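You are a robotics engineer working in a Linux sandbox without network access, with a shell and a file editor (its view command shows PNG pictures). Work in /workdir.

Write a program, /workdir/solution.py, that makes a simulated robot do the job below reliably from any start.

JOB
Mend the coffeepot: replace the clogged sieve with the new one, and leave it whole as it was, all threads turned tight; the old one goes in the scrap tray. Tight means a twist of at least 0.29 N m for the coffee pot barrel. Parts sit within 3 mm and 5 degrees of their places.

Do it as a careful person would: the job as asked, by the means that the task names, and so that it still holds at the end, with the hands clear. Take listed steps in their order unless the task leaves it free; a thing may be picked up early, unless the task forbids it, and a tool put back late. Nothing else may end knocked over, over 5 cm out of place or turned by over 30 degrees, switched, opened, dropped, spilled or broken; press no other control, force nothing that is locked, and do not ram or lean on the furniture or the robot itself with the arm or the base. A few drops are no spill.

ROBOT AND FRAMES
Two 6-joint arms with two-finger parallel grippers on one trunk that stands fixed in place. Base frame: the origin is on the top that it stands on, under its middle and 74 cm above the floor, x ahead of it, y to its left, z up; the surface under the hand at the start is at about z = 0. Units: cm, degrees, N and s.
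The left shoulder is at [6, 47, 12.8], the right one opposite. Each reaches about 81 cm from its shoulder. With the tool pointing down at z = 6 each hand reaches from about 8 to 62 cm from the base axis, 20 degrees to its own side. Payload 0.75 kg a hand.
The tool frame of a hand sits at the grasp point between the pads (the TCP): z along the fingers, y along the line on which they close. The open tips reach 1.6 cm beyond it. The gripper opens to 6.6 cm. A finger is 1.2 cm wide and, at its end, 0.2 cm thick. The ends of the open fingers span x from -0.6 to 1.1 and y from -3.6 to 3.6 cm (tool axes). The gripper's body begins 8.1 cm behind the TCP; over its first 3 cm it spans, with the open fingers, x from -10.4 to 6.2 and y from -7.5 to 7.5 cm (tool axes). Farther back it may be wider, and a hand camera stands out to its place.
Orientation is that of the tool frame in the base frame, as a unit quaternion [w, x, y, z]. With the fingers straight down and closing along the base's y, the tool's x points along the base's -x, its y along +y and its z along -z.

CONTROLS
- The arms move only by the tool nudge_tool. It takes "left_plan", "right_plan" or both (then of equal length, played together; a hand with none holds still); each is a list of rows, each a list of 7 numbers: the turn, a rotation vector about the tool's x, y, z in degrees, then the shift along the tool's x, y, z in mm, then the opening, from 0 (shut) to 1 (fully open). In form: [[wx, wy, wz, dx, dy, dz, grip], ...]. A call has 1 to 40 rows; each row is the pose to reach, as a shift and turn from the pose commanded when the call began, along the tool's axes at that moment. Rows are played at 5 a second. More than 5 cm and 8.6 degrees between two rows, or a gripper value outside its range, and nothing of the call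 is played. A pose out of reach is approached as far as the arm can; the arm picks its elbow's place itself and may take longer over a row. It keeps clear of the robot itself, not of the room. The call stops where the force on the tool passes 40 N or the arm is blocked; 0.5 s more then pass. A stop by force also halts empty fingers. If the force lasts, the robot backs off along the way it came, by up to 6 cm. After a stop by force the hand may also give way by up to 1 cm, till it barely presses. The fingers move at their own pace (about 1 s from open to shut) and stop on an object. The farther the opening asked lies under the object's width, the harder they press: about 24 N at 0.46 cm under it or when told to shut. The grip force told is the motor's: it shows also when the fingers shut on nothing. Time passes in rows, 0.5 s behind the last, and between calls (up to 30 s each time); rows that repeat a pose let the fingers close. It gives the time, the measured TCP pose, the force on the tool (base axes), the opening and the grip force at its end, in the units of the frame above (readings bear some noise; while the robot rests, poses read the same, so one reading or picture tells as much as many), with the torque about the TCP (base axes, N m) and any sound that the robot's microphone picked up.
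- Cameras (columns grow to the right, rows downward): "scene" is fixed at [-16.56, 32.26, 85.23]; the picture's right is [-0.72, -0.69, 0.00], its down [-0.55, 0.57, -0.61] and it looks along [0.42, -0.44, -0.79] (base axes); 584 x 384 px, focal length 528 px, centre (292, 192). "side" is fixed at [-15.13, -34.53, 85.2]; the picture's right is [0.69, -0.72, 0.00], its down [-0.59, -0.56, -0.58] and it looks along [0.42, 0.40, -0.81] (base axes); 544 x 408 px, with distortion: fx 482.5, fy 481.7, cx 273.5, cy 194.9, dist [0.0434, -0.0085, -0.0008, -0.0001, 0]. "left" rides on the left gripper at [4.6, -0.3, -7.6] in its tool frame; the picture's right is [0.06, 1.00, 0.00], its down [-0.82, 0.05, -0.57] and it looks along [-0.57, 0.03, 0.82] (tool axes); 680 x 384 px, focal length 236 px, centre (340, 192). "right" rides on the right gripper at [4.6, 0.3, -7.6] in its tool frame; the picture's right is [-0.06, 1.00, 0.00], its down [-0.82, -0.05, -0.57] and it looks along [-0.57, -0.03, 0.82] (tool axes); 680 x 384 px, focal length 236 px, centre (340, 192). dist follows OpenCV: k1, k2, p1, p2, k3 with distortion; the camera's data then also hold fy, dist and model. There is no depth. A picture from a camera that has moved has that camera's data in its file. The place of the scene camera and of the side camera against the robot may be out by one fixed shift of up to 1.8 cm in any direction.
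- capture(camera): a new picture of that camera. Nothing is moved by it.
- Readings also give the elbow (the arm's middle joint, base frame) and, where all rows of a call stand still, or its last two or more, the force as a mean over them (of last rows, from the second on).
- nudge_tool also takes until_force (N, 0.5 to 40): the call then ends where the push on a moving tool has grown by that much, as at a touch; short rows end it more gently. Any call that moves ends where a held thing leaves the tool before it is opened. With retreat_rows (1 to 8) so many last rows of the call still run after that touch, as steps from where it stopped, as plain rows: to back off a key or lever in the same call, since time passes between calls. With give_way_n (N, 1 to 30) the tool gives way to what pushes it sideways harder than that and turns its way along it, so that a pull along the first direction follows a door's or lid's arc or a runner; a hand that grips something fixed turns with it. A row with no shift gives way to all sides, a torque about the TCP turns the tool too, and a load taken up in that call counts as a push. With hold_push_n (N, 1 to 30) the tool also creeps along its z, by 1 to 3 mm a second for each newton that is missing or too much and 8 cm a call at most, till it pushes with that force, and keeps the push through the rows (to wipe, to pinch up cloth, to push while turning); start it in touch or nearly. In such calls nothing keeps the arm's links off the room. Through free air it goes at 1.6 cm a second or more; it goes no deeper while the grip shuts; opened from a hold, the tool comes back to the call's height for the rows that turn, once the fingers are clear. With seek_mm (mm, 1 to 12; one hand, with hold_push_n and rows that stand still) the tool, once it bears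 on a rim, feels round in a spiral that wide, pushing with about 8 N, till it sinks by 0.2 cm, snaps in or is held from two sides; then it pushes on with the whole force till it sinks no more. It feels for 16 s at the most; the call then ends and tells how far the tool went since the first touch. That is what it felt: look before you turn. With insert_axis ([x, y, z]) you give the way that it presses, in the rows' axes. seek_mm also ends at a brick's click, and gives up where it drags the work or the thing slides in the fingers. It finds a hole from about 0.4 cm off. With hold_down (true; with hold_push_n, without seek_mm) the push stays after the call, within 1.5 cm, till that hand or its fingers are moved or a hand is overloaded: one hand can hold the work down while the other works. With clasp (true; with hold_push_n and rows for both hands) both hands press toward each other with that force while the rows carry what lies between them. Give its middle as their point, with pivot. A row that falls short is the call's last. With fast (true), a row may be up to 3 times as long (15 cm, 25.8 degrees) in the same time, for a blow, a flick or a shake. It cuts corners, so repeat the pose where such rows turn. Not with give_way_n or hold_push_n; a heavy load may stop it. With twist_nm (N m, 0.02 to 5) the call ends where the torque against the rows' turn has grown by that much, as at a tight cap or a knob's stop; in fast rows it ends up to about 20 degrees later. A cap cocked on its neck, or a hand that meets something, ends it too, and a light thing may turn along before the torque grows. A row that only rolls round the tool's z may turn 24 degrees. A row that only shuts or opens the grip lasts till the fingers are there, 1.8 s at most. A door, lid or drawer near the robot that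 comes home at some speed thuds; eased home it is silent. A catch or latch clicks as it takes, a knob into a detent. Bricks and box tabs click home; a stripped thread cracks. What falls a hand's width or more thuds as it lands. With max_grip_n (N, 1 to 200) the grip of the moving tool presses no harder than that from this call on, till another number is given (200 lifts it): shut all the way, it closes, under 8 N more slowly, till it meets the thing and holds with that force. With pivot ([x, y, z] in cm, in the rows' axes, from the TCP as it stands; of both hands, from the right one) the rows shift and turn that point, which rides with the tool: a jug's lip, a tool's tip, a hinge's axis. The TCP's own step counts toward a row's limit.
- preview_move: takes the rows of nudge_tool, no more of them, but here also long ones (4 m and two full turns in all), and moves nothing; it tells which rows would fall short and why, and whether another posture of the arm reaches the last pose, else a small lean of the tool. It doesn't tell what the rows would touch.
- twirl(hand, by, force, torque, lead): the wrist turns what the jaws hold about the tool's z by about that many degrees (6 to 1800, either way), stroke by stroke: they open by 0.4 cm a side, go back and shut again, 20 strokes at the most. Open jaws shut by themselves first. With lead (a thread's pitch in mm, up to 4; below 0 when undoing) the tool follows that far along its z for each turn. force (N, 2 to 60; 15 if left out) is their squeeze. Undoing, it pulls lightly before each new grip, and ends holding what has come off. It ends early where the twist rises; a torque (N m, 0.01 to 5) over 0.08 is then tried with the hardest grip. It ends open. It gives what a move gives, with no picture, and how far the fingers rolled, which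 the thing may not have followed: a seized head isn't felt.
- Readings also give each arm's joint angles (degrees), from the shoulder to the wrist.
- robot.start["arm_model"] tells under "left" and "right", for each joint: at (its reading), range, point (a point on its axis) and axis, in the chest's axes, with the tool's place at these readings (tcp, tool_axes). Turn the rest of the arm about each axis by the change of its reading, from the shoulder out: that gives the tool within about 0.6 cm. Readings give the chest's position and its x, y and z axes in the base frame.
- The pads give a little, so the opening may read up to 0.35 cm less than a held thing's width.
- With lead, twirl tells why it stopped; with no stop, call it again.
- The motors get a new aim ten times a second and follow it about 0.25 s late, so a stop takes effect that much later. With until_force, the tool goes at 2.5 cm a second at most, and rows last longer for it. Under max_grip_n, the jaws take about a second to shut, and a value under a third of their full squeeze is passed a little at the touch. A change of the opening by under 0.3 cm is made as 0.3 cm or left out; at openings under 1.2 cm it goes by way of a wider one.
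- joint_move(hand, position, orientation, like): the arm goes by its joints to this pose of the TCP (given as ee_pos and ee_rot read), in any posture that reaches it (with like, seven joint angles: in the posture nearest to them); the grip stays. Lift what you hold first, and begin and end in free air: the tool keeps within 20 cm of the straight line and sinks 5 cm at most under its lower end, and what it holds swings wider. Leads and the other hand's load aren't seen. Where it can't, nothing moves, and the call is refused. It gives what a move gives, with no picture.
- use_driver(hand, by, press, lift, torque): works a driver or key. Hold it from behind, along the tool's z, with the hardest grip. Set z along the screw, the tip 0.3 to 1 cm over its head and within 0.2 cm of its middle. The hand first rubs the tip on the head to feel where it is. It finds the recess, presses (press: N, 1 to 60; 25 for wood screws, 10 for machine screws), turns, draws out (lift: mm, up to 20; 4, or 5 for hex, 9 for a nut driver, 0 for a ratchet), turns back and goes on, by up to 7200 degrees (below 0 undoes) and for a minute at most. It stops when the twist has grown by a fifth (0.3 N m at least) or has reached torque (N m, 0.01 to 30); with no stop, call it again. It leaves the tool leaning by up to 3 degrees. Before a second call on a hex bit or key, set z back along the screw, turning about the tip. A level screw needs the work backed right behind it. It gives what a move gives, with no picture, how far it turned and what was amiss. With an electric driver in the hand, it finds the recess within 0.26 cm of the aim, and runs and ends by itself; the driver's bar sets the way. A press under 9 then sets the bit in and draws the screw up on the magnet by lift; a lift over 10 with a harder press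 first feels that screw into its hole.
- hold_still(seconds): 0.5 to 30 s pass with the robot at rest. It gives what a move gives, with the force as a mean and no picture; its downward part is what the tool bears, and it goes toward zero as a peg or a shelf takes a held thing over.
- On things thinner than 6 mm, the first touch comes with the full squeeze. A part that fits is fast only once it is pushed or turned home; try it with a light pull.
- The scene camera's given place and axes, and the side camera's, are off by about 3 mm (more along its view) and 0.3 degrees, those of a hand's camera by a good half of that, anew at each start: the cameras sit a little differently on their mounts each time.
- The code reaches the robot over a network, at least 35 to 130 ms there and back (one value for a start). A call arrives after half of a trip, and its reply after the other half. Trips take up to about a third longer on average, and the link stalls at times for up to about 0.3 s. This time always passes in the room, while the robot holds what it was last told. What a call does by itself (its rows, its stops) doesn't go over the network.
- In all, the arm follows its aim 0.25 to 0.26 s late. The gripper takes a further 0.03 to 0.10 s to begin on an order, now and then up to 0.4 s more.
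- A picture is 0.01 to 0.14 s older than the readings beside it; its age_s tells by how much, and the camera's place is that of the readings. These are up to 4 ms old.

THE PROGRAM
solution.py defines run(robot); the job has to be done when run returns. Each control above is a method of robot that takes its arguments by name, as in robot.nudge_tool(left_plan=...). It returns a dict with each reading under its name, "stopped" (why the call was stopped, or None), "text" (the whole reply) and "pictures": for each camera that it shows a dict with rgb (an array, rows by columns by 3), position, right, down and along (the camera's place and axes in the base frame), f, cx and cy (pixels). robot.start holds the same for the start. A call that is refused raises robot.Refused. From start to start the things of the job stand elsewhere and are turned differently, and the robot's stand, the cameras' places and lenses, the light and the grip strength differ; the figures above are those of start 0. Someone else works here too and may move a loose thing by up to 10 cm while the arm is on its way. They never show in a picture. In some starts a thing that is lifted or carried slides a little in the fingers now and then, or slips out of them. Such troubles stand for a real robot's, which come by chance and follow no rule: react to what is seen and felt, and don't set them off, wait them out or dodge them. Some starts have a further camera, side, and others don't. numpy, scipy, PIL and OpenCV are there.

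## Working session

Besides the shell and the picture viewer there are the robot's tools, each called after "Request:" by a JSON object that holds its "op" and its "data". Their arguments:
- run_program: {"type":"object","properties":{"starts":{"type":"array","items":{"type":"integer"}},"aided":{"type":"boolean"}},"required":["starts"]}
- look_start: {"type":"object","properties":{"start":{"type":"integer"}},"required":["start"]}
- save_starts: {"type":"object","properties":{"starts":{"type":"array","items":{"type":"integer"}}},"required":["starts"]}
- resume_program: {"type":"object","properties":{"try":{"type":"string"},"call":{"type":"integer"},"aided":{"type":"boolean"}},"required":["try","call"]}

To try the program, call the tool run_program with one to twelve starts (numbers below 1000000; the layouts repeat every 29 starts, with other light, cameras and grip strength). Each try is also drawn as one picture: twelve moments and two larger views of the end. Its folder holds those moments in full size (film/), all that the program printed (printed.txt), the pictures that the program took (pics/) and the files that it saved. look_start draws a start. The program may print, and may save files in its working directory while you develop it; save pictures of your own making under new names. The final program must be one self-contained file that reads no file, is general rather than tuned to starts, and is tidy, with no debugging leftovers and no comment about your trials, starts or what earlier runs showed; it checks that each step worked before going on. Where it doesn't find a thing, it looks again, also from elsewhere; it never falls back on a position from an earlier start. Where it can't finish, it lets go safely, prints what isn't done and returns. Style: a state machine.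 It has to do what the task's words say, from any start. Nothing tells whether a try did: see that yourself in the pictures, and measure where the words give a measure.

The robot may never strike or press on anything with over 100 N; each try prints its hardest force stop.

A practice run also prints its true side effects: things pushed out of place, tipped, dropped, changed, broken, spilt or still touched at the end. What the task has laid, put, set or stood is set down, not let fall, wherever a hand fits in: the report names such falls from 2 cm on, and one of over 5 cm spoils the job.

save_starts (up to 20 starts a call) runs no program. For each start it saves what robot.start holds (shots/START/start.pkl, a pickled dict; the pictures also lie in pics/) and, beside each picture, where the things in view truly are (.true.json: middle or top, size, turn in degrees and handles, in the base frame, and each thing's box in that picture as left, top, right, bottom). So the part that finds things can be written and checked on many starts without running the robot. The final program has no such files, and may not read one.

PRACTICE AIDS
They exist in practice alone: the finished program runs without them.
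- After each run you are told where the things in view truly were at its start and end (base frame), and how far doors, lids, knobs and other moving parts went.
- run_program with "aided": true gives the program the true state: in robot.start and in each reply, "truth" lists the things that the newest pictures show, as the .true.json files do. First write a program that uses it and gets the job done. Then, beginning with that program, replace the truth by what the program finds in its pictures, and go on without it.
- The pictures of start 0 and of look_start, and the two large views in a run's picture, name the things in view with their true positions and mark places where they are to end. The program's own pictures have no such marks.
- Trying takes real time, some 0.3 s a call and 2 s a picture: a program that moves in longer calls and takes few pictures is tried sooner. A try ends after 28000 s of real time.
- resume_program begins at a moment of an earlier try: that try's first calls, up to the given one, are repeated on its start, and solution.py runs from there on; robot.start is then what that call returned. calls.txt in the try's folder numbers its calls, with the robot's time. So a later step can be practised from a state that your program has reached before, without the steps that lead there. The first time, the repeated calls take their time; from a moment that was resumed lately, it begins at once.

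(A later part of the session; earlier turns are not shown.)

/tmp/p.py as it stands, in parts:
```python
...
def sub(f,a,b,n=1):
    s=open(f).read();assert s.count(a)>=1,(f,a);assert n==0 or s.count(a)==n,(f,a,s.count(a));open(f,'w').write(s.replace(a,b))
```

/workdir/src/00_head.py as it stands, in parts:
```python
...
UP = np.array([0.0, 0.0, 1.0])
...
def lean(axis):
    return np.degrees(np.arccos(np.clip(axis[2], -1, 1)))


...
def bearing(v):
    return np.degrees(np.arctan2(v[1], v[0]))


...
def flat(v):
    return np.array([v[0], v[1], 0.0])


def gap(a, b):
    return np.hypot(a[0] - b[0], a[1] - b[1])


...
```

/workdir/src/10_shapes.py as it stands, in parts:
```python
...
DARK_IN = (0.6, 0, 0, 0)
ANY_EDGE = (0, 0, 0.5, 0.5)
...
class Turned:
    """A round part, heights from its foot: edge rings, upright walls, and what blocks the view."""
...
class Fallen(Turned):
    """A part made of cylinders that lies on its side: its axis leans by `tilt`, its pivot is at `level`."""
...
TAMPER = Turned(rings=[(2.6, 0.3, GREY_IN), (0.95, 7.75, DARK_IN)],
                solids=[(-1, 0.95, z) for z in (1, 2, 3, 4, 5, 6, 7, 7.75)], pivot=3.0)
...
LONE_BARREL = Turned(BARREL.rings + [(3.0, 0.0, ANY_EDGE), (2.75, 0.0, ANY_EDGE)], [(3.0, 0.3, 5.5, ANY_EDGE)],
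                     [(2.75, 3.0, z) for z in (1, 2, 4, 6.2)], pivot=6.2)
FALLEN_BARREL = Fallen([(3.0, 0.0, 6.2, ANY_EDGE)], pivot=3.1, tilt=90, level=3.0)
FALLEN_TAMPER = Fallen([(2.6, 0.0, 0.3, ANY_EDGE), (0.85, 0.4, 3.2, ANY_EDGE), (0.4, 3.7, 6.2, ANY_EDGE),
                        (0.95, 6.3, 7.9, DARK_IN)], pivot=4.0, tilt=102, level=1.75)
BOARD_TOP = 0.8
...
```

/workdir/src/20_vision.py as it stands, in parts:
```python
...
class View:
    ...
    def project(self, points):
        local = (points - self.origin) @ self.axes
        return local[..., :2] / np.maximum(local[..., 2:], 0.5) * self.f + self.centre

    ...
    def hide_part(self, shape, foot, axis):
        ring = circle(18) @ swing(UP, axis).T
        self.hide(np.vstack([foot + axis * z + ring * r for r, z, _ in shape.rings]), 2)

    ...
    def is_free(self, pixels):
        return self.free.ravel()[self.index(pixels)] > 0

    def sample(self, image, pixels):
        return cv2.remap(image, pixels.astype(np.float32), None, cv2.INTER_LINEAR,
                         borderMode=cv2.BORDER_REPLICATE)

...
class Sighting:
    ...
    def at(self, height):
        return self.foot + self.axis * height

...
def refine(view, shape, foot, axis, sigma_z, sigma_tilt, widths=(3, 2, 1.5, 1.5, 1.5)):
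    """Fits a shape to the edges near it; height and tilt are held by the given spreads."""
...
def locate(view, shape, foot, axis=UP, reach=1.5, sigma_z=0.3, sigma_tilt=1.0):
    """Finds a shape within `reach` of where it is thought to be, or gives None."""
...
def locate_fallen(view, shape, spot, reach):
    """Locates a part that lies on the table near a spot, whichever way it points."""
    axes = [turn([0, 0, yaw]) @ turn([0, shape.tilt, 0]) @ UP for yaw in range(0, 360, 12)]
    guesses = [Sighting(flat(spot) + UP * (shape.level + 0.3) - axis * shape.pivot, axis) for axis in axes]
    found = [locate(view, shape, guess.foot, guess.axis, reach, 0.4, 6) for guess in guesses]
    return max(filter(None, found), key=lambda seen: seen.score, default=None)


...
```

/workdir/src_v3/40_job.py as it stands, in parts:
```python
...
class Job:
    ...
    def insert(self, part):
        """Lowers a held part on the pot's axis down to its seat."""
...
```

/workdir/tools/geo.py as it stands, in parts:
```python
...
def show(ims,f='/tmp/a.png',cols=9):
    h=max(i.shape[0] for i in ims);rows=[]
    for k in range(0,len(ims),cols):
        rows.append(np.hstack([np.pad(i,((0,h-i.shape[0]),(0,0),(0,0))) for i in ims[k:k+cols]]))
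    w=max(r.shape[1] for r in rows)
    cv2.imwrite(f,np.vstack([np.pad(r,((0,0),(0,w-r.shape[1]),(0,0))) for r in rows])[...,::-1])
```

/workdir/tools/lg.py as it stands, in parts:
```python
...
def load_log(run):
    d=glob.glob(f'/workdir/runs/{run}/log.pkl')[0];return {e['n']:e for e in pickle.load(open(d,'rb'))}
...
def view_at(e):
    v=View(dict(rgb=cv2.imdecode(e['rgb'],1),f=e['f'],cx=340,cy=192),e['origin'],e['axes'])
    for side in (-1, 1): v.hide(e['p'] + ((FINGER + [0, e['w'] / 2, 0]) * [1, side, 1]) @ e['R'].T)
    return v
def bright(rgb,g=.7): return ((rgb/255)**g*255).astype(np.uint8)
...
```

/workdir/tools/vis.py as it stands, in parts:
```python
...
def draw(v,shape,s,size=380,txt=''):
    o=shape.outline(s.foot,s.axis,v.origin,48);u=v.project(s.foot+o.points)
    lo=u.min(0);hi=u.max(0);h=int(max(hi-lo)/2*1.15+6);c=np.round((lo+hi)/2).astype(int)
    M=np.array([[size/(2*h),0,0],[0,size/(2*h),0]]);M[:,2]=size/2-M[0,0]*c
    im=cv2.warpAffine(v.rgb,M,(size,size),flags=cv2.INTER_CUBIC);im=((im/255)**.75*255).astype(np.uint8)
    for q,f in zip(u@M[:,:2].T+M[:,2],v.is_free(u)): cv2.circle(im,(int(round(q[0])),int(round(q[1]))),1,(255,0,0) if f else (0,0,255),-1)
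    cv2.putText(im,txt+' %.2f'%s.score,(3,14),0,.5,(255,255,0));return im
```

```bash
cd /workdir; sed -n 318,365p src/40_job.py; cat mk; cat dev/e13.py; cat tools/t9.py; cat dev/main.py; cat dev/log.py
```

```text
            arm.settle(p + back * above, R, 0.1)
        if arm.descend(p + back * 0.2, R, 0.6 if part is self.barrel else 1.0, back) > 0.6:
            raise Trouble(f"the fingers do not pass the {part.name}")
        arm.settle(p if arm.force[2] < TOUCH else arm.p + back * 0.2, R, 0.12)
        arm.ease()
        arm.grip(0.0)
        if abs(arm.width - part.width) > 0.45:
            raise Trouble(f"the fingers did not get the {part.name}")
        part.in_hand = Sighting((seen.foot - arm.p) @ arm.R * [1, 0, 1], seen.axis @ arm.R)

    def grasp_in_pot(self, part):
        def refresh(view, _):
            seen = self.sight_pot(view, 1.0)
            return seen and Sighting(seen.at(seat), UP)

        seat = self.seat_of(part)
        seen, _ = self.approach_pot(part.arm, seat + part.grip, 7.5)
        self.landmark += 1
        seen = self.learn_from_pot(part.arm, seen)
        self.close_on(part, Sighting(seen.at(seat), UP), tool_axes(part.arm.outward(self.pot)), refresh)

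    def pick_up(self, part):
        """Takes a loose part from above, from the side with the most room."""
        def refresh(view, before, reach=1.0):
            return locate(view, part.shape, before.foot, before.axis, reach, 0.4, 8 if part.height < 4 else 2)

        arm = part.arm
        seen = refresh(self.regard(arm, part.last_seen.at(part.grip), 10.5), part.last_seen, 3.0)
        if seen is None:
            part.place = Place.LOST
            self.find(part)
            if part.place is Place.POT:
                return
            seen = part.last_seen
        axis = seen.axis if lean(seen.axis) > 5 else UP
        choices = [swing(UP, axis) @ tool_axes(arm.outward(seen.foot) + swerve)
                   for swerve in (0, 30, -30, 60, -60, 90, -90)]
        R = max(choices, key=lambda R: min(2.0, self.clearance(seen.at(part.grip), R, part)))
        arm.go(seen.at(part.grip) + axis * 9.5, R)
        self.close_on(part, seen, R, refresh)
        part.place = Place.HAND
        arm.go(arm.p + UP * 2, step=0.6)
        if gap(seen.foot, self.pot) < 7:
            self.lift_out(part)

    def measure_held(self, part, view):
        """Sees how a part sits in the fingers, where it may have slid or tipped, and masks it out."""
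        part.check_held()
#!/bin/bash
# mk [dev files]: builds solution.py from src/ plus the given dev files
cd /workdir; cat src/*.py > solution.py; for f in "$@"; do cat dev/$f.py >> solution.py; done; python3 -m py_compile solution.py
def experiment(s,part):
    arm=s.left
    def T():
        o=arm.robot.capture(camera='scene');say('TRUTH',tru(o))
    def views(at):
        for sw,pitch,d in((0,0,24),(0,0,12),(70,0,9),(-70,0,9),(0,20,7),(130,0,9),(-130,0,7)):
            s.regard(arm,at,d,sw,pitch)
    for part,spot,yaw,z,d in ((s.barrel,[30,37],-100,6.2,2),(s.tamper,[14,17],-130,6.5,3)):
        s.pick_up(part)
        p=np.array([*spot,0.])
        arm.go(flat(arm.p)+UP*14);arm.go(p+UP*14,tool_axes(yaw));arm.go(p+UP*14,tool_axes(yaw,72));arm.go(p+UP*z,tool_axes(yaw,72))
        arm.grip(OPEN);part.place=Place.LOST
        arm.go(flat(arm.p)+UP*20);arm.go(p+UP*22,tool_axes(yaw))
        T();t=[t for t in arm.robot.last['truth'] if part.name in t['name']][0]
        views(np.array(t['centre']))
    raise SystemExit
Job.put_in=experiment
Job.stand_down=lambda s:0
TRIES=1
_r2=run
def run(robot):
    try:_r2(robot)
    except SystemExit: pass
from lg import *
ims=[]
for run,ns in (('045_start33',[293,296,299,302,305,308,346,349,352,355,358]),('038_start27',[381,384]),('041_start33',[303,306,309,312]),('042_start33',[354,360])):
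  L=load_log(run)
  for n in ns:
    e=L[n];v=view_at(e)
    for name,shape in(('barrel',FALLEN_BARREL),('tamper',FALLEN_TAMPER)):
        t=[t for t in e['truth'] if name in t['name'] and t['tilt']>50]
        if not t: continue
        c=np.array(t[0]['centre'])
        if not v.is_free(v.project(c)[None])[0]: continue
        t0=time.time();s=locate_fallen(v,shape,c,2.5)
        print(run,n,name,s and (s.at(shape.pivot)-c,round(bearing(s.axis)),round(lean(s.axis)),round(s.score,2)),'%.1fs'%(time.time()-t0))
        if s: ims.append(draw(v,shape,s,220,str(n)))
show(ims,cols=6)
def traced(name):
    f=getattr(Job,name)
    def g(s,*a,**k):
        say('==',name,[getattr(x,'name',getattr(x,'side',x if isinstance(x,(float,np.ndarray)) and np.size(x)<4 else '')) for x in a],'call',NCALL[0],'engaged %.0f'%s.engaged)
        r=f(s,*a,**k)
        if name in('free_spot','sight_past','is_seated','stands_at_spot'): say('   ->',r)
        if name in('survey','hold_handle','find_tray'): say('   -> pot',s.pot,'handle',s.handle,'tray',s.tray)
        if name=='measure_held': say('   -> in hand',a[0].in_hand.foot,(a[0].in_hand.axis[:2]*57.3).round(1))
        return r
    setattr(Job,name,g)
for n in 'survey take_off unscrew tighten turn_up_to put_in hold_handle release_handle return_pot free_spot find_tray carry_pot insert sight_past set_down measure_held search_table search_pot find is_seated pick_up find_handle stands_at_spot recover stand_down stand_up'.split():
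    if hasattr(Job,n): traced(n)
STATES={}
def dump(s):
    sg=lambda x:x and (x.foot,x.axis)
    return pickle.dumps(dict(job={k:getattr(s,k) for k in 'pot handle home tray engaged at_handle landmark'.split()},
        parts=[(p.place.name,sg(p.last_seen),sg(p.in_hand),p.spot) for p in s.parts],
        arms=[{k:getattr(a,k) for k in 'offsets hints mount aim stuck opening'.split()} for a in (s.left,s.right)]))
def restore(s,b):
    d=pickle.loads(b);vars(s).update(d['job']);sg=lambda x:x and Sighting(*x)
    for p,(pl,a,b,c) in zip(s.parts,d['parts']): p.place,p.last_seen,p.in_hand,p.spot=Place[pl],sg(a),sg(b),c
    for a,e in zip((s.left,s.right),d['arms']): vars(a).update(e);a.read(a.reply)
_step=Job.step;TROUBLES=[];RESUME=[]
def step(s,state):
    if RESUME:
        n,name,b=RESUME.pop();restore(s,b);NCALL[0]=n;return State[name]
    say('#### STATE',state.name,'call',NCALL[0]);STATES[NCALL[0]]=(state.name,dump(s))
    try: return _step(s,state)
    except Exception as e:
        say('!!!!',state.name,'call',NCALL[0],repr(e));TROUBLES.append('%s@%d: %s'%(state.name,NCALL[0],str(e)[:70]))
        for c in('scene',s.left.side): s.left.robot.capture(camera=c);say('!!!! truth',tru(s.left.robot.last))
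        raise
Job.step=step
_run=run
def run(robot):
    import builtins
    spy=Spy(robot);_print=builtins.print
    globals()['print']=lambda *a,**k:_print(*a,file=OUT,flush=True)
    try: _run(spy)
    except Exception as e: say(traceback.format_exc());TROUBLES.append('CRASH '+repr(e))
    finally:
        save();say('TROUBLES',TROUBLES);pickle.dump(spy.truth,open('truth.pkl','wb'));pickle.dump(STATES,open('states.pkl','wb'))

# ======== dev logging
import pickle, base64, traceback
np.set_printoptions(precision=2,suppress=True,linewidth=250)
OUT=open('out.txt','w');LOG=[];NCALL=[0]
def say(*a): print(*a,file=OUT,flush=True)
SHORT={'coffee pot jug':'jug','coffee pot barrel':'bar','coffee pot lid':'lid','new sieve':'new','clogged sieve':'old'}
def tru(o):
    return ' '.join('%s%s y%d t%d'%(SHORT.get(t['name'],'tam'),t['centre'],t['yaw'],t['tilt']) for t in o.get('truth',[]) if t['name'] in SHORT or 'tamper' in t['name']).replace(', ',',')
class Spy:
    def __init__(s,robot):
        s.r=robot;s.Refused=robot.Refused;s.start=dict(robot.start);s.start.setdefault('arm_model',MODEL);s.truth={}
    def __getattr__(s,n):
        def f(**k):
            NCALL[0]+=1
            o=getattr(s.r,n)(**k);s.last=o
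            if n=='capture': s.truth.update({t['name']:t for t in o.get('truth',[])})
            return o
        return f
_call=Arm.call
def call(s,control,**k):
    o=_call(s,control,**k)
    if control!='hold_still':
        extra=[l for l in o['text'].split('\n') if not l.startswith(('left_','right_','chest','time_s','left joints','right joints','stopped'))]
        import sys
        f=sys._getframe(1);names=[]
        while f and len(names)<6: names.append(f.f_code.co_name);f=f.f_back
        tag='<'.join([n for n in names if n not in('nudge','play','steer','call','step','run','work')][:2])
        opts={a:b for a,b in k.items() if not a.endswith('_plan') and a!='hand'}
        say(NCALL[0],s.side[0],tag,'%.0fs'%o['time_s'],s.p,'z',(s.R[:2,2]*57.3).round(1),'q %.0f %.0f %.0f'%tuple(s.q[3:]),'F',s.force,'Tz',o[s.side+'_wrist_torque'][2],'w',s.width,o[s.side+'_grip_force'],opts or '',o['stopped'] or '',extra or '')
    return o
Arm.call=call
_look=Arm.look
def look(s):
    v=_look(s);v.n=NCALL[0]
    LOG.append(dict(kind='pic',n=v.n,side=s.side,p=s.p,R=s.R,q=s.q,offsets=s.offsets,w=s.width,origin=v.origin,axes=v.axes,f=v.f,truth=s.robot.last.get('truth'),rgb=cv2.imencode('.png',v.rgb)[1],fits=[]))
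    v.entry=LOG[-1]
    say(v.n,'PIC',s.side[0],tru(s.robot.last));return v
Arm.look=look
def name_of(shape): return next((k for k,x in globals().items() if x is shape),{8:'WHOLE_POT',4:'OPEN_POT',2:'WITHIN'}.get(len(getattr(shape,'rings',[])),type(shape).__name__))
_locate=locate;QUIET=[0];_among=locate_among
def locate_among(view,shape,guesses,**k):
    QUIET[0]=1;r=_among(view,shape,guesses,**k);QUIET[0]=0
    return report(view,shape,guesses[0].foot,guesses[0].axis,k,r)
def locate(view,shape,foot,axis=UP,*a,**k):
    k.update(zip(('reach','sigma_z','sigma_tilt'),a))
    r=_locate(view,shape,foot,axis,**k)
    return r if QUIET[0] else report(view,shape,foot,axis,k,r)
def report(view,shape,foot,axis,k,r):
    if r is None:
        say('    fit',name_of(shape),'NONE near',foot,k.get('reach',''))
        if hasattr(view,'entry'): view.entry['fits'].append((name_of(shape),foot,axis,k,foot,axis,0.0,np.packbits(view.free)))
        return r
    say('    fit',name_of(shape),r.foot,'ax',(r.axis[:2]*57.3).round(1),'top',r.at(shape.pivot),'sc %.2f'%r.score,'d',r.at(shape.pivot)-foot-axis*shape.pivot,k.get('reach',''))
    if hasattr(view,'entry'): view.entry['fits'].append((name_of(shape),foot,axis,k,r.foot,r.axis,r.score,np.packbits(view.free)))
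    return r
_learn=Arm.learn
def learn(s,*a):
    r=_learn(s,*a);say('    dq',s.offsets,'->',r.foot,(r.axis[:2]*57.3).round(1));return r
Arm.learn=learn
def save(): pickle.dump(LOG,open('log.pkl','wb'))
MODEL={'left': {'at': [49.91, 7.99, 0.0, 66.22, 0.04, 106.51, 49.89], 'range': [[-175.0, 175.0], [-104.0, 70.0], [0.0, 0.0], [2.0, 178.0], [-175.0, 175.0], [-105.0, 126.0], [-175.0, 175.0]], 'point': [[6.0, 47.0, -4.8], [6.0, 47.0, 0.0], [6.0, 47.0, 0.0], [12.48, 39.3, 28.89], [24.88, 24.58, 34.33], [31.07, 17.21, 37.05], [30.98, 17.31, 26.58]], 'axis': [[0.0, 0.0, -1.0], [0.765, 0.644, 0.0], [0.0, 0.0, 0.0], [0.765, 0.644, 0.0], [-0.6197, 0.7362, -0.2721], [0.7652, 0.6438, -0.0007], [0.0086, -0.0092, 0.9999]], 'slides': [False, False, False, False, False, False, False], 'tcp': [30.91, 17.4, 17.08], 'tool_axes': [[-1.0, -0.0002, 0.0078], [-0.0002, 1.0, 0.0092], [-0.0078, 0.0092, -0.9999]]}, 'right': {'at': [61.46, 33.62, 0.0, 25.66, 0.01, 121.49, 61.4], 'range': [[-175.0, 175.0], [-104.0, 70.0], [0.0, 0.0], [2.0, 178.0], [-175.0, 175.0], [-105.0, 126.0], [-175.0, 175.0]], 'point': [[6.0, -47.0, -4.8], [6.0, -47.0, 0.0], [6.0, -47.0, 0.0], [16.3, -28.05, 21.69], [24.52, -12.95, 31.9], [28.63, -5.39, 37.01], [28.56, -5.52, 26.54]], 'axis': [[0.0, 0.0, 1.0], [-0.8785, 0.4777, 0.0], [0.0, 0.0, 0.0], [-0.8785, 0.4777, 0.0], [0.4107, 0.7552, 0.5108], [-0.8785, 0.4777, 0.0001], [-0.0065, -0.0117, -0.9999]], 'slides': [False, False, False, False, False, False, False], 'tcp': [28.5, -5.63, 17.04], 'tool_axes': [[-1.0, -0.0003, 0.0057], [-0.0004, 0.9999, -0.0117], [-0.0057, -0.0117, -0.9999]]}}
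```

```bash
cd /workdir; cat tools/lg.py; cat py; grep -l "slipped out" runs/*/out.txt 2>/dev/null | head; ls runs | tail -5
```

```text
from vis import *
def load_log(run):
    d=glob.glob(f'/workdir/runs/{run}/log.pkl')[0];return {e['n']:e for e in pickle.load(open(d,'rb'))}
FINGER = np.array([[0.9, 0, 1.6], [-0.15, 0, 1.6], [-1.2, 0, -4.5], [2.0, 0, -4.5], [2.0, 3.2, -4.5], [-1.2, 7, -4.5]])
def view_at(e):
    v=View(dict(rgb=cv2.imdecode(e['rgb'],1),f=e['f'],cx=340,cy=192),e['origin'],e['axes'])
    for side in (-1, 1): v.hide(e['p'] + ((FINGER + [0, e['w'] / 2, 0]) * [1, side, 1]) @ e['R'].T)
    return v
def bright(rgb,g=.7): return ((rgb/255)**g*255).astype(np.uint8)
def fits(e,size=330):
    v=view_at(e);out=[]
    for name,foot,axis,k,rf,ra,sc,free in e['fits']:
        if name not in globals() or not isinstance(globals()[name],Turned): continue
        v.free=np.unpackbits(free)[:v.free.size].reshape(v.free.shape)
        out.append(draw(v,globals()[name],Sighting(rf,ra,sc),size,f"{e['n']} {name}"))
    return out
if __name__=='__main__':
    L=load_log(sys.argv[2]);ns=[int(a) for a in sys.argv[3:]]
    if sys.argv[1]=='raw':
        ims=[]
        for n in ns:
            im=bright(view_at(L[n]).rgb).copy();cv2.putText(im,str(n),(5,20),0,.7,(255,255,0));ims.append(im)
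        show(ims,cols=2)
    else: show([im for n in ns or L for im in fits(L[n],330 if ns else 220)],cols=4 if ns else 6)
#!/bin/bash
PYTHONPATH=$PYTHONPATH:/workdir/tools:/workdir exec python3 "$@"
041_start33
042_start33
043_start33
044_start33
045_start33
```

```bash
cd /workdir; ./py tools/lg.py raw 045_start33 346 349 352 355 358 361 2>&1 | tail -3
```

```text
(no output)
```

View /tmp/a.png

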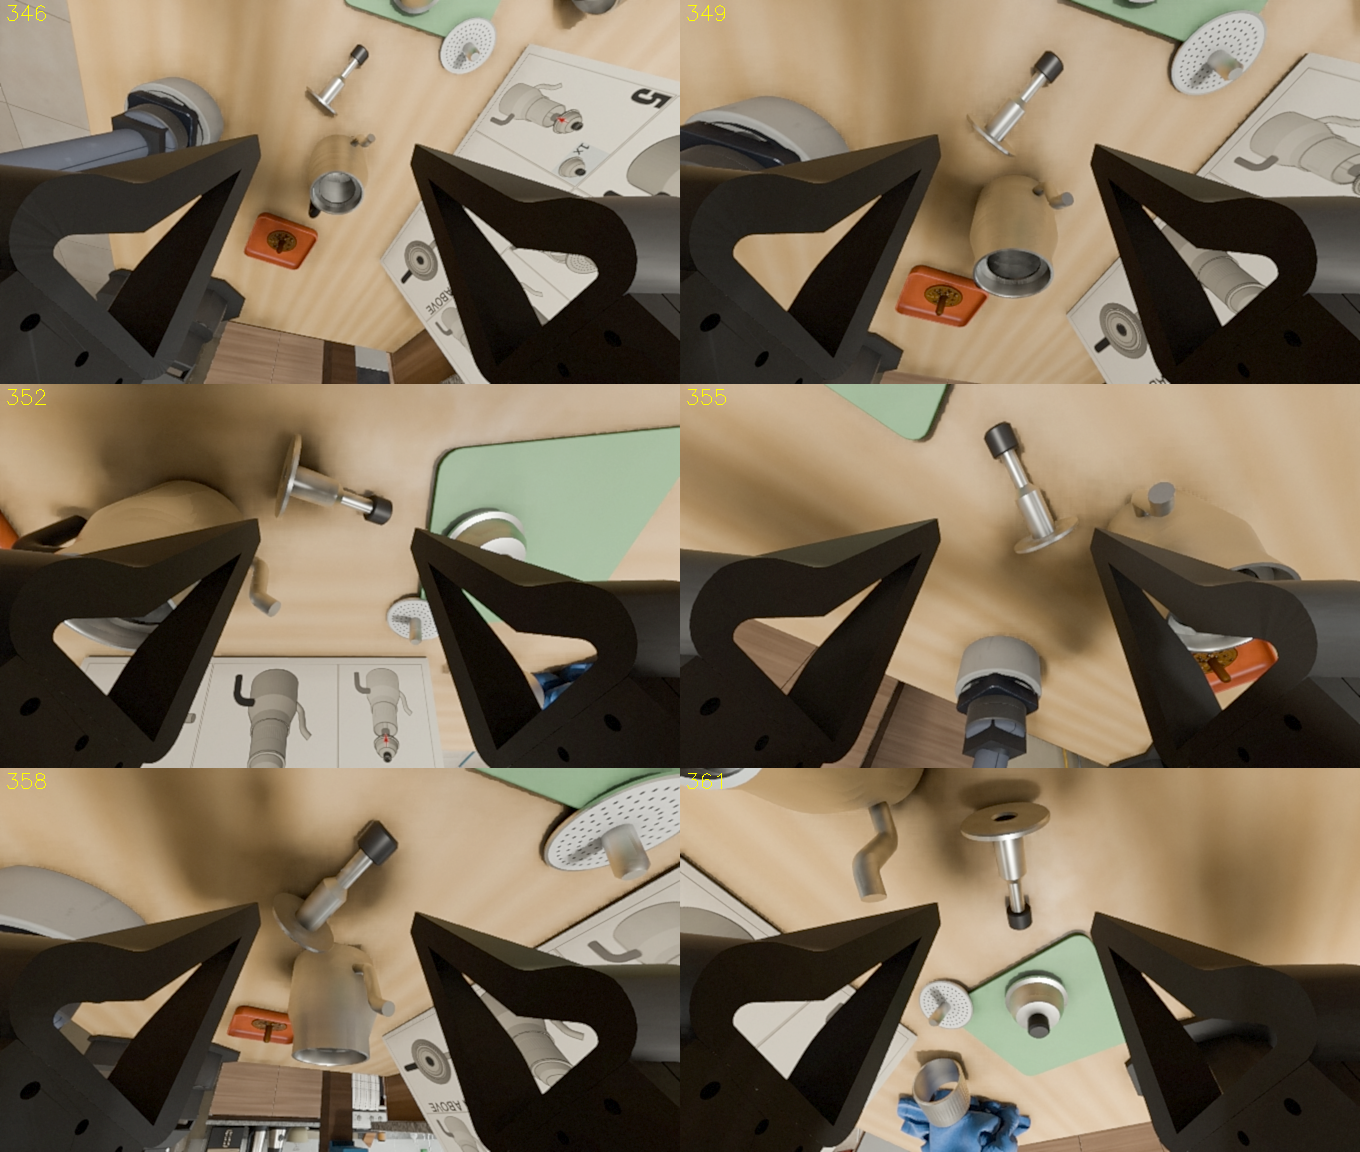

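```bash
cd /workdir; cat tools/vis.py | head -40; cat > tools/t10.py <<'E'
from lg import *
from scipy.optimize import minimize
cases=[]
for run,ns in (('045_start33',[346,349,352,355,358,361]),('042_start33',[354,360])):
  L=load_log(run)
  for n in ns:
    e=L[n];v=view_at(e)
    t=[t for t in e['truth'] if 'tamper' in t['name'] and t['tilt']>50]
    if not t: continue
    c=np.array(t[0]['centre'])
    s=locate_fallen(v,FALLEN_TAMPER,c,2.0)
    print(n,t[0],s and s.score)
    if s: cases.append((n,v,s,c))
def mk(x): return Fallen([(2.6,0,x[0],ANY_EDGE),(x[1],x[2],x[3],ANY_EDGE),(x[4],x[5],x[6],ANY_EDGE),(x[7],x[8],x[9],DARK_IN)],4.0,102,1.75)
x=np.array([.3,.85,.4,3.2,.4,3.7,6.2,.95,6.3,7.9])
def sc(x,pr=False):
    sh=mk(x);o=[refine(v,sh,s.foot,s.axis,.4,6) for n,v,s,c in cases]
    if pr:
        for (n,v,s,c),r in zip(cases,o): print(n,r.at(4)-c,round(bearing(r.axis)),round(lean(r.axis)),round(r.score,2))
    return np.mean([r.score for r in o])
best=sc(x,True)
for it in range(4):
    for k in range(10):
        for d in (.1,-.1,.04,-.04):
            while 1:
                y=x.copy();y[k]+=d
                if y[0]<.1 or y[2]<y[0] or y[3]>y[5] or y[6]>y[8] or y[3]-y[2]<1.8 or y[6]-y[5]<1.5 or y[9]-y[8]<1.2: break
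                b=sc(y)
                if b>best+.002: x,best=y,b
                else: break
    print(x,best)
sc(x,True)
sh=mk(x);show([draw(v,sh,refine(v,sh,s.foot,s.axis,.4,6),330,str(n)) for n,v,s,c in cases],cols=4)
E
./py tools/t10.py
```

```text
import sys,pickle,json,glob,time
exec(''.join(open('/workdir/src/'+f).read() for f in ['00_head.py','10_shapes.py','20_vision.py']))
OPEN_POT=JUG.topped(BARREL,8.6);WHOLE_POT=OPEN_POT.topped(LID,14.2)
from geo import pics,cam,show,load
np.set_printoptions(precision=2,suppress=True,linewidth=200)
def fingers(v,p,R,w):
    for sg in (-1,1):
        P=np.array([[.8,0,1.7],[-.4,0,1.7],[.8,.3,1.7],[-2,.2,-4],[2.1,.2,-4],[2.1,3,-4],[-2,6,-5]])*[1,sg,1]+[0,sg*w/2,0]
        v.hide(p+P@R.T)
def view_of(e):
    c=cam(e);v=View(e['o']['pictures'][e['cam']],c[0],c[1]);fingers(v,e['p'],e['R'],e['o'][e['cam']+'_width']);return v
def start_view(s,h):
    st=pickle.load(open(f'/workdir/shots/{s}/start.pkl','rb'));p=st['pictures'][h]
    v=View(p,np.array(p['position']),Rotation.from_matrix(np.stack([p['right'],p['down'],p['along']],1)).as_matrix())
    fingers(v,np.array(st[h+'_ee_pos']),from_quat(st[h+'_ee_rot']),6.6);return v
def start_truth(s):
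    T={}
    for f in glob.glob(f'/workdir/shots/{s}/pics/*.true.json'):
        j=json.load(open(f));j=j['things'] if isinstance(j,dict) and 'things' in j else j
        for t in j:T[t['name']]=t
    return T
def draw(v,shape,s,size=380,txt=''):
    o=shape.outline(s.foot,s.axis,v.origin,48);u=v.project(s.foot+o.points)
    lo=u.min(0);hi=u.max(0);h=int(max(hi-lo)/2*1.15+6);c=np.round((lo+hi)/2).astype(int)
    M=np.array([[size/(2*h),0,0],[0,size/(2*h),0]]);M[:,2]=size/2-M[0,0]*c
    im=cv2.warpAffine(v.rgb,M,(size,size),flags=cv2.INTER_CUBIC);im=((im/255)**.75*255).astype(np.uint8)
    for q,f in zip(u@M[:,:2].T+M[:,2],v.is_free(u)): cv2.circle(im,(int(round(q[0])),int(round(q[1]))),1,(255,0,0) if f else (0,0,255),-1)
    cv2.putText(im,txt+' %.2f'%s.score,(3,14),0,.5,(255,255,0));return im
346 {'name': 'coffee tamper', 'centre': [18.1, 13.5, 1.8], 'size': [5.2, 5.2, 7.9], 'yaw': -29.0, 'tilt': 102, 'foot_top_z': [-2.6, 6.2]} 0.522057678794815
349 {'name': 'coffee tamper', 'centre': [18.1, 13.5, 1.8], 'size': [5.2, 5.2, 7.9], 'yaw': -29.0, 'tilt': 102, 'foot_top_z': [-2.6, 6.2]} 0.34851802424869416
352 {'name': 'coffee tamper', 'centre': [18.1, 13.5, 1.8], 'size': [5.2, 5.2, 7.9], 'yaw': -29.0, 'tilt': 102, 'foot_top_z': [-2.6, 6.2]} 0.42859952673645735
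355 {'name': 'coffee tamper', 'centre': [18.1, 13.5, 1.8], 'size': [5.2, 5.2, 7.9], 'yaw': -29.0, 'tilt': 102, 'foot_top_z': [-2.6, 6.2]} 0.4198709987116539
358 {'name': 'coffee tamper', 'centre': [18.1, 13.5, 1.8], 'size': [5.2, 5.2, 7.9], 'yaw': -29.0, 'tilt': 102, 'foot_top_z': [-2.6, 6.2]} 0.43387018715937037
361 {'name': 'coffee tamper', 'centre': [18.1, 13.5, 1.8], 'size': [5.2, 5.2, 7.9], 'yaw': -29.0, 'tilt': 102, 'foot_top_z': [-2.6, 6.2]} 0.5379593227659819
354 {'name': 'coffee tamper', 'centre': [18.4, 18.0, 1.8], 'size': [5.2, 5.2, 7.9], 'yaw': 105.0, 'tilt': 102, 'foot_top_z': [-2.6, 6.2]} 0.35400852971901603
360 {'name': 'coffee tamper', 'centre': [18.4, 18.0, 1.8], 'size': [5.2, 5.2, 7.9], 'yaw': 105.0, 'tilt': 102, 'foot_top_z': [-2.6, 6.2]} 0.2676950918549605
346 [ 0.5  -0.15 -0.54] 70 104 0.52
349 [ 0.54  0.01 -0.72] 72 94 0.37
352 [ 0.86  0.1  -1.31] 73 98 0.43
355 [0.53 0.19 0.23] 71 104 0.42
358 [ 0.43 -0.09 -0.18] 69 103 0.46
361 [ 0.43  0.12 -0.51] 70 103 0.54
354 [ 0.19 -0.13 -1.1 ] 27 105 0.37
360 [-0.07 -2.    1.1 ] -22 101 0.27
[0.3  0.85 0.4  3.3  0.2  3.7  6.24 0.91 6.3  7.9 ] 0.4414236849248524
[0.3  0.85 0.4  3.3  0.2  3.7  6.24 0.91 6.3  7.9 ] 0.4414236849248524
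[0.3  0.85 0.4  3.3  0.2  3.7  6.24 0.91 6.3  7.9 ] 0.4414236849248524
[0.3  0.85 0.4  3.3  0.2  3.7  6.24 0.91 6.3  7.9 ] 0.4414236849248524
346 [ 0.48 -0.12 -0.44] 70 104 0.57
349 [ 0.43  0.14 -0.11] 70 100 0.39
352 [ 0.84  0.11 -1.24] 73 98 0.47
355 [0.47 0.16 0.16] 72 104 0.44
358 [ 0.42 -0.09 -0.19] 70 103 0.44
361 [ 0.43  0.12 -0.44] 71 103 0.57
354 [ 0.17 -0.07 -1.  ] 27 105 0.38
360 [-0.07 -2.    1.09] -22 101 0.27
```

View /tmp/a.png

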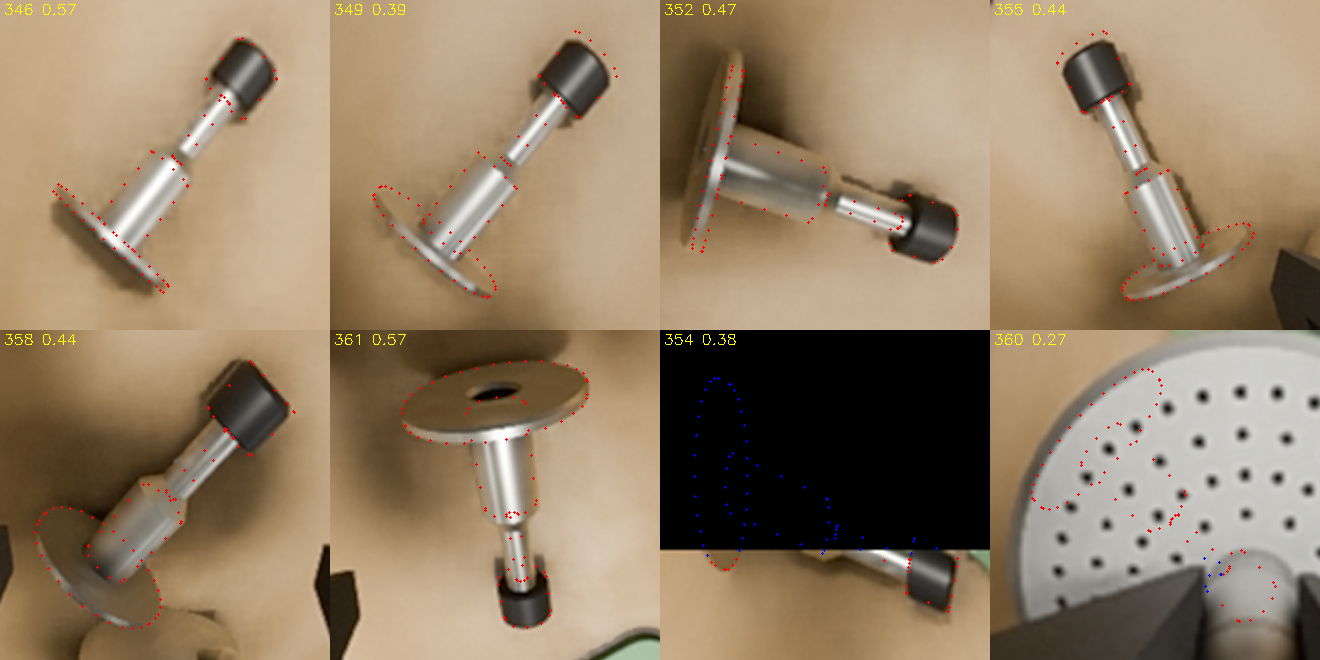

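```bash
cd /workdir; cat > tools/t11.py <<'E'
from lg import *
ims=[]
for run,ns in (('045_start33',[296,299,302,305,308]),('041_start33',[303,306,309,312])):
  L=load_log(run)
  for n in ns:
    e=L[n];v=view_at(e)
    t=[t for t in e['truth'] if 'barrel' in t['name'] and t['tilt']>50]
    if not t: continue
    c=np.array(t[0]['centre']);u=v.project(c);h=int(5.5*v.f/((c-v.origin)@v.axes[:,2]));size=440
    M=np.array([[size/(2*h),0,0],[0,size/(2*h),0]]);M[:,2]=size/2-M[0,0]*u
    im=bright(cv2.warpAffine(v.rgb,M,(size,size),flags=cv2.INTER_CUBIC));cv2.putText(im,'%d yaw %d'%(n,t[0]['yaw']),(3,14),0,.5,(255,255,0));ims.append(im)
show(ims,cols=3)
E
./py tools/t11.py
```

```text
(no output)
```

View /tmp/a.png

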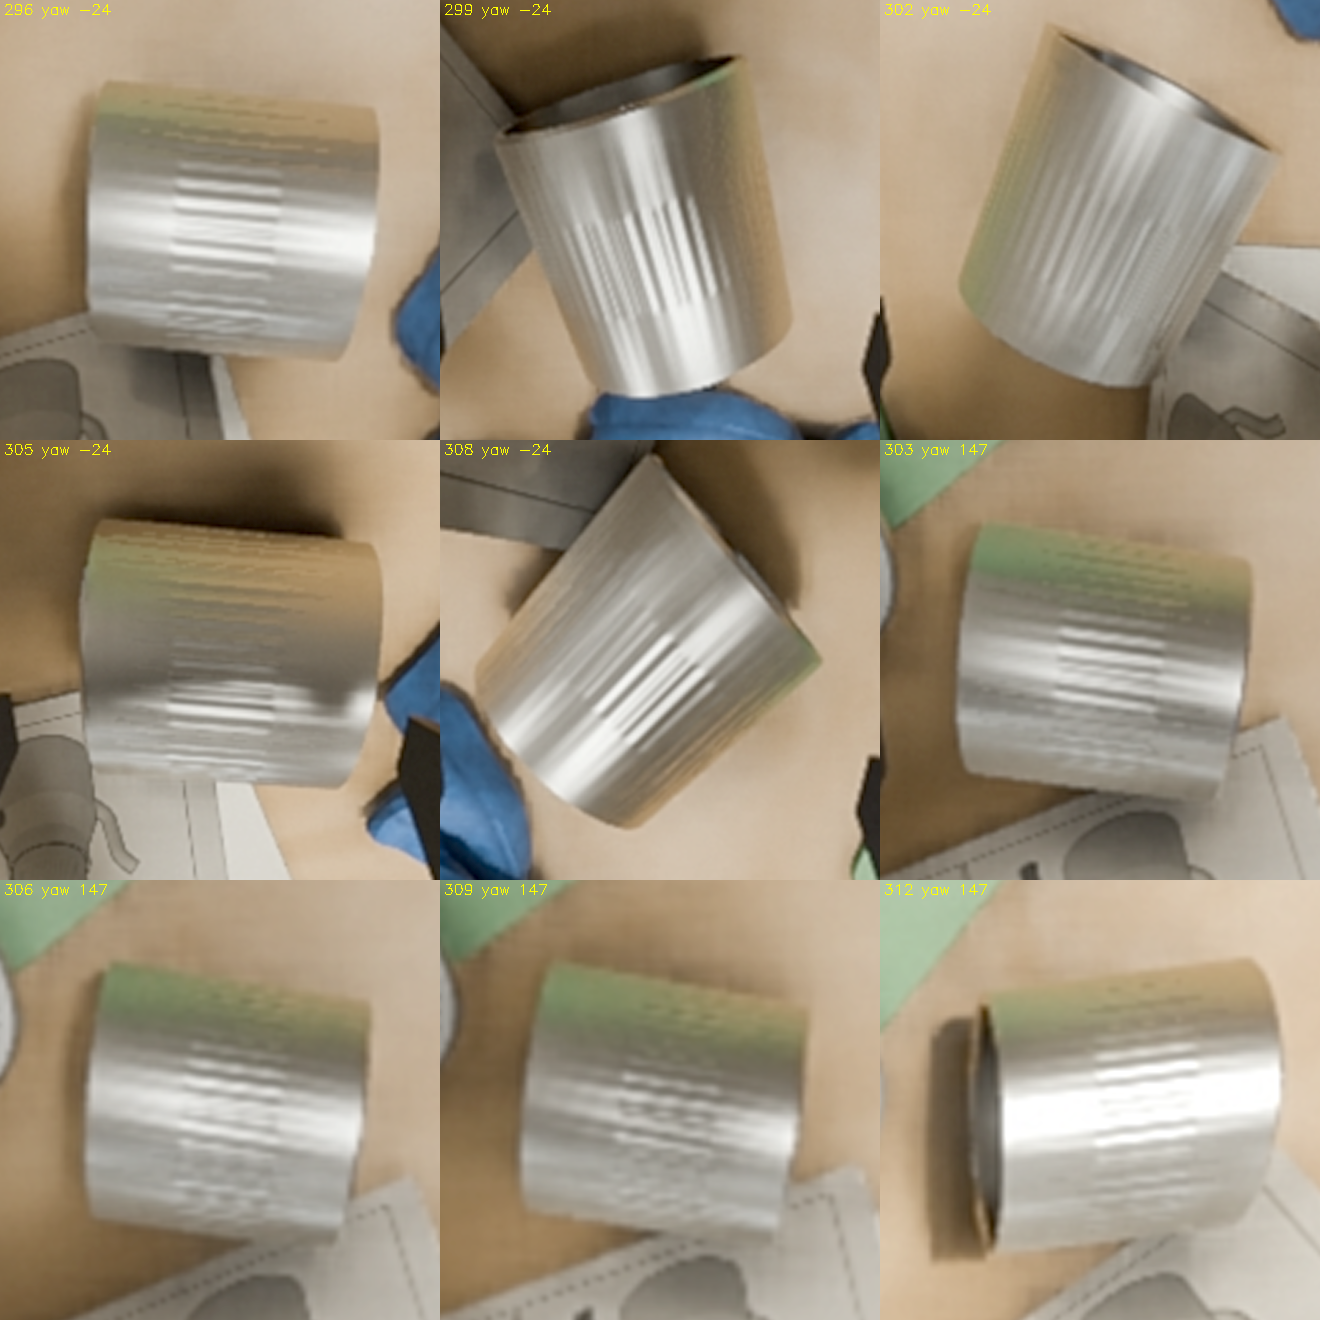

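```bash
cd /workdir; cat /tmp/p.py; cat > /tmp/e1.py <<'E'
import sys;sys.path.insert(0,'/tmp')
from p import sub
S='/workdir/src/10_shapes.py';V='/workdir/src/20_vision.py';J='/workdir/src/40_job.py'
sub(S,'''FALLEN_TAMPER = Fallen([(2.6, 0.0, 0.3, ANY_EDGE), (0.85, 0.4, 3.2, ANY_EDGE), (0.4, 3.7, 6.2, ANY_EDGE),
                        (0.95, 6.3, 7.9, DARK_IN)], pivot=4.0, tilt=102, level=1.75)''',
'''FALLEN_TAMPER = Fallen([(2.6, 0.0, 0.3, ANY_EDGE), (0.85, 0.4, 3.2, ANY_EDGE), (0.3, 3.7, 6.1, ANY_EDGE)]
                       + [(0.93, 6.25, 7.75, DARK_IN)] * 2, pivot=4.0, tilt=102, level=1.75)''')
E
python3 /tmp/e1.py; cat > tools/t12.py <<'E'
from lg import *
import random
# true positives, wide search
for run,ns in (('045_start33',[293,296,346,349]),('038_start27',None),('041_start33',[303,306]),('042_start33',None)):
  L=load_log(run)
  for n in ns or L:
    e=L[n];v=view_at(e)
    if e['side']!='left' or e['p'][2]<11 : continue
    for name,shape in(('barrel',FALLEN_BARREL),('tamper',FALLEN_TAMPER)):
        t=[t for t in e['truth'] or [] if name in t['name'] and t['tilt']>50]
        if not t: continue
        c=np.array(t[0]['centre'])
        if not v.is_free(v.project(c)[None])[0] or gap(c,e['p'])>14: continue
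        t0=time.time();s=locate_fallen(v,shape,e['p'],14)
        u=locate(v,LONE_BARREL if name=='barrel' else TAMPER,flat(e['p'])+UP*.5,reach=14,sigma_z=.6,sigma_tilt=8)
        print(run,n,name,'z%.0f'%e['p'][2],s and (s.at(shape.pivot)-c,round(bearing(s.axis)),round(lean(s.axis)),round(s.score,2)),'upright',u and (u.foot-c,round(u.score,2)),'%.1fs'%(time.time()-t0),flush=True)
E
./py tools/t12.py
```

```text
import re
def sub(f,a,b,n=1):
    s=open(f).read();assert s.count(a)>=1,(f,a);assert n==0 or s.count(a)==n,(f,a,s.count(a));open(f,'w').write(s.replace(a,b))
045_start33 293 barrel z27 (array([ 0.41,  0.02, -0.23]), -114, 89, np.float64(0.57)) upright None 6.1s
045_start33 296 barrel z15 (array([ 0.35,  0.05, -0.27]), 66, 90, np.float64(0.59)) upright None 18.7s
045_start33 346 tamper z26 (array([0.5 , 0.04, 0.09]), 71, 102, np.float64(0.47)) upright (array([11.3 ,  8.08,  2.47]), np.float64(0.52)) 15.9s
045_start33 349 tamper z14 (array([ 0.67,  0.05, -0.89]), 72, 100, np.float64(0.35)) upright (array([11.18,  8.07,  1.18]), np.float64(0.49)) 32.9s
038_start27 347 barrel z24 (array([ 0.24,  0.89, -0.27]), -57, 91, np.float64(0.54)) upright None 11.9s
038_start27 350 barrel z24 (array([ 0.31,  0.93, -0.48]), 121, 91, np.float64(0.49)) upright None 6.7s
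038_start27 356 barrel z24 (array([ 0.29,  0.97, -0.21]), 122, 91, np.float64(0.67)) upright None 9.8s
038_start27 381 barrel z24 (array([ 0.27,  0.87, -0.23]), -57, 91, np.float64(0.51)) upright None 6.8s
038_start27 384 barrel z24 (array([ 0.26,  0.95, -0.41]), 121, 92, np.float64(0.56)) upright None 7.4s
038_start27 390 barrel z24 (array([ 0.39,  0.95, -0.3 ]), -58, 89, np.float64(0.68)) upright None 8.2s
038_start27 415 barrel z24 (array([ 0.37,  0.76, -0.91]), 32, 79, np.float64(0.53)) upright None 7.6s
038_start27 418 barrel z24 (array([ 0.3 ,  1.  , -0.52]), 121, 92, np.float64(0.57)) upright None 7.5s
038_start27 424 barrel z24 (array([ 0.29,  0.91, -0.14]), -59, 88, np.float64(0.68)) upright None 8.0s
041_start33 303 barrel z16 (array([ 0.35, -0.06, -0.26]), -124, 90, np.float64(0.59)) upright None 18.8s
041_start33 306 barrel z24 (array([ 0.42, -0.02, -0.27]), 56, 89, np.float64(0.63)) upright None 7.8s
042_start33 318 barrel z13 (array([ 0.39,  0.03, -0.14]), -97, 90, np.float64(0.68)) upright None 21.7s
042_start33 345 barrel z15 (array([ 0.58,  0.17, -0.63]), 86, 90, np.float64(0.4)) upright None 16.5s
042_start33 348 barrel z24 (array([-0.19, -9.85, -0.93]), -128, 91, np.float64(0.4)) upright None 8.2s
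042_start33 354 barrel z24 (array([ 0.45,  0.17, -0.4 ]), -99, 89, np.float64(0.46)) upright None 8.2s
042_start33 360 tamper z23 (array([-0.41, -7.25, -1.49]), 20, 100, np.float64(0.38)) upright (array([ 3.19,  7.32, -3.23]), np.float64(0.48)) 12.9s
042_start33 381 barrel z16 (array([ 0.85,  0.4 , -1.67]), 88, 90, np.float64(0.43)) upright None 18.4s
042_start33 384 barrel z24 (array([-0.43, -8.67,  0.56]), -128, 97, np.float64(0.39)) upright None 7.5s
042_start33 390 barrel z24 (array([ 0.51,  0.15, -0.34]), -95, 89, np.float64(0.54)) upright None 6.9s
042_start33 396 tamper z24 (array([-0.52, -7.04, -1.71]), 21, 101, np.float64(0.38)) upright (array([ 3.17,  7.38, -3.05]), np.float64(0.46)) 10.9s
042_start33 417 barrel z15 (array([ 0.41,  0.04, -0.19]), 86, 92, np.float64(0.44)) upright None 17.7s
042_start33 420 barrel z24 (array([4.21, 8.13, 0.09]), 132, 85, np.float64(0.4)) upright None 6.0s
042_start33 426 barrel z24 (array([ 0.5 ,  0.31, -1.16]), 84, 92, np.float64(0.49)) upright None 5.8s
042_start33 432 tamper z24 (array([-0.88, -6.06, -1.43]), 13, 98, np.float64(0.33)) upright (array([ 3.17,  7.34, -3.28]), np.float64(0.48)) 11.0s
042_start33 453 tamper z28 (array([ 8.32, -3.24,  0.4 ]), 18, 99, np.float64(0.35)) upright (array([3.45, 7.64, 0.52]), np.float64(0.38)) 11.5s
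```

```bash
cd /workdir; grep -h -A12 "== search_table" runs/03[6-9]*/out.txt | grep "fit" | grep " 2$" | sed 's/.*fit \([A-Z_]*\).*sc \([0-9.]*\).*/\1 \2/' | sort | awk '{a[$1]=a[$1]" "$2} END{for(k in a) print k,a[k]}'
cat > tools/t13.py <<'E'
from lg import *
import random
random.seed(1)
ims=[]
runs=sorted(d.split('/')[-1] for d in glob.glob('/workdir/runs/03[678]_*'))
H={'jug':(8.7,10),'lid':(3.1,4.6),'sieve':(3.1,3.1),'tamper':(3.1,7.9),'barrel':(3.1,6.2)}
for run in random.sample(runs,9):
  L=load_log(run)
  es=[e for e in L.values() if e['side']=='left' and e['p'][2]>22 and e['p'][1]>12 and e['R'][2,2]<-.98 and e['w']>3]
  for e in es[:1]+es[-1:]:
    v=view_at(e)
    for t in e['truth']:
        k=[k for k in H if k in t['name']]
        if not k: continue
        r,h=H[k[0]];c=np.array(t['centre'])
        v.hide_part(Turned([(r,z,ANY_EDGE) for z in (0,c[2]+t['size'][2]/2)]),flat(c),UP)
    out=[]
    for shape in (FALLEN_BARREL,FALLEN_TAMPER):
        s=locate_fallen(v,shape,e['p'],14)
        out.append(s and (s.at(shape.pivot),round(lean(s.axis)),round(float(s.score),2)))
        if s: ims.append(draw(v,shape,s,220,run[4:]))
    print(run,e['n'],out,flush=True)
show(ims,cols=6)
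E
./py tools/t13.py
```

```text
SIEVE  0.75 0.76 0.77 0.77 0.77 0.77 0.78 0.78 0.79 0.79 0.79 0.80 0.81 0.81 0.81 0.81 0.82 0.82 0.82 0.83 0.83
LONE_BARREL  0.58
037_start17 77 [(array([28.54, 11.38,  2.83]), 73, 0.39), None]
037_start17 155 [(array([29.75, 18.65,  2.17]), 92, 0.31), None]
038_start27 81 [None, None]
038_start27 159 [None, None]
037_start12 81 [(array([39.82,  8.2 ,  2.45]), 87, 0.43), None]
037_start12 163 [(array([26.74, 14.42,  3.91]), 83, 0.41), (array([27.36, 20.98,  2.07]), 97, 0.37)]
037_start26 92 [None, None]
037_start26 170 [(array([35.69,  9.23,  4.49]), 86, 0.39), (array([37.58, 15.2 ,  1.4 ]), 117, 0.35)]
037_start15 75 [(array([42.38,  8.22,  4.44]), 85, 0.4), None]
037_start15 149 [(array([35.71,  9.81,  4.56]), 92, 0.31), None]
038_start22 88 [None, None]
038_start22 165 [(array([25.16, 12.32,  3.35]), 107, 0.35), None]
038_start20 81 [None, None]
038_start20 163 [None, None]
037_start25 80 [(array([41.45, 15.78,  4.75]), 94, 0.38), None]
037_start25 154 [None, None]
038_start13 78 [(array([26.49, 19.54,  3.82]), 86, 0.32), None]
038_start13 171 [(array([19.44, 19.97,  4.44]), 98, 0.45), (array([26.05, 19.94,  0.85]), 100, 0.38)]
```

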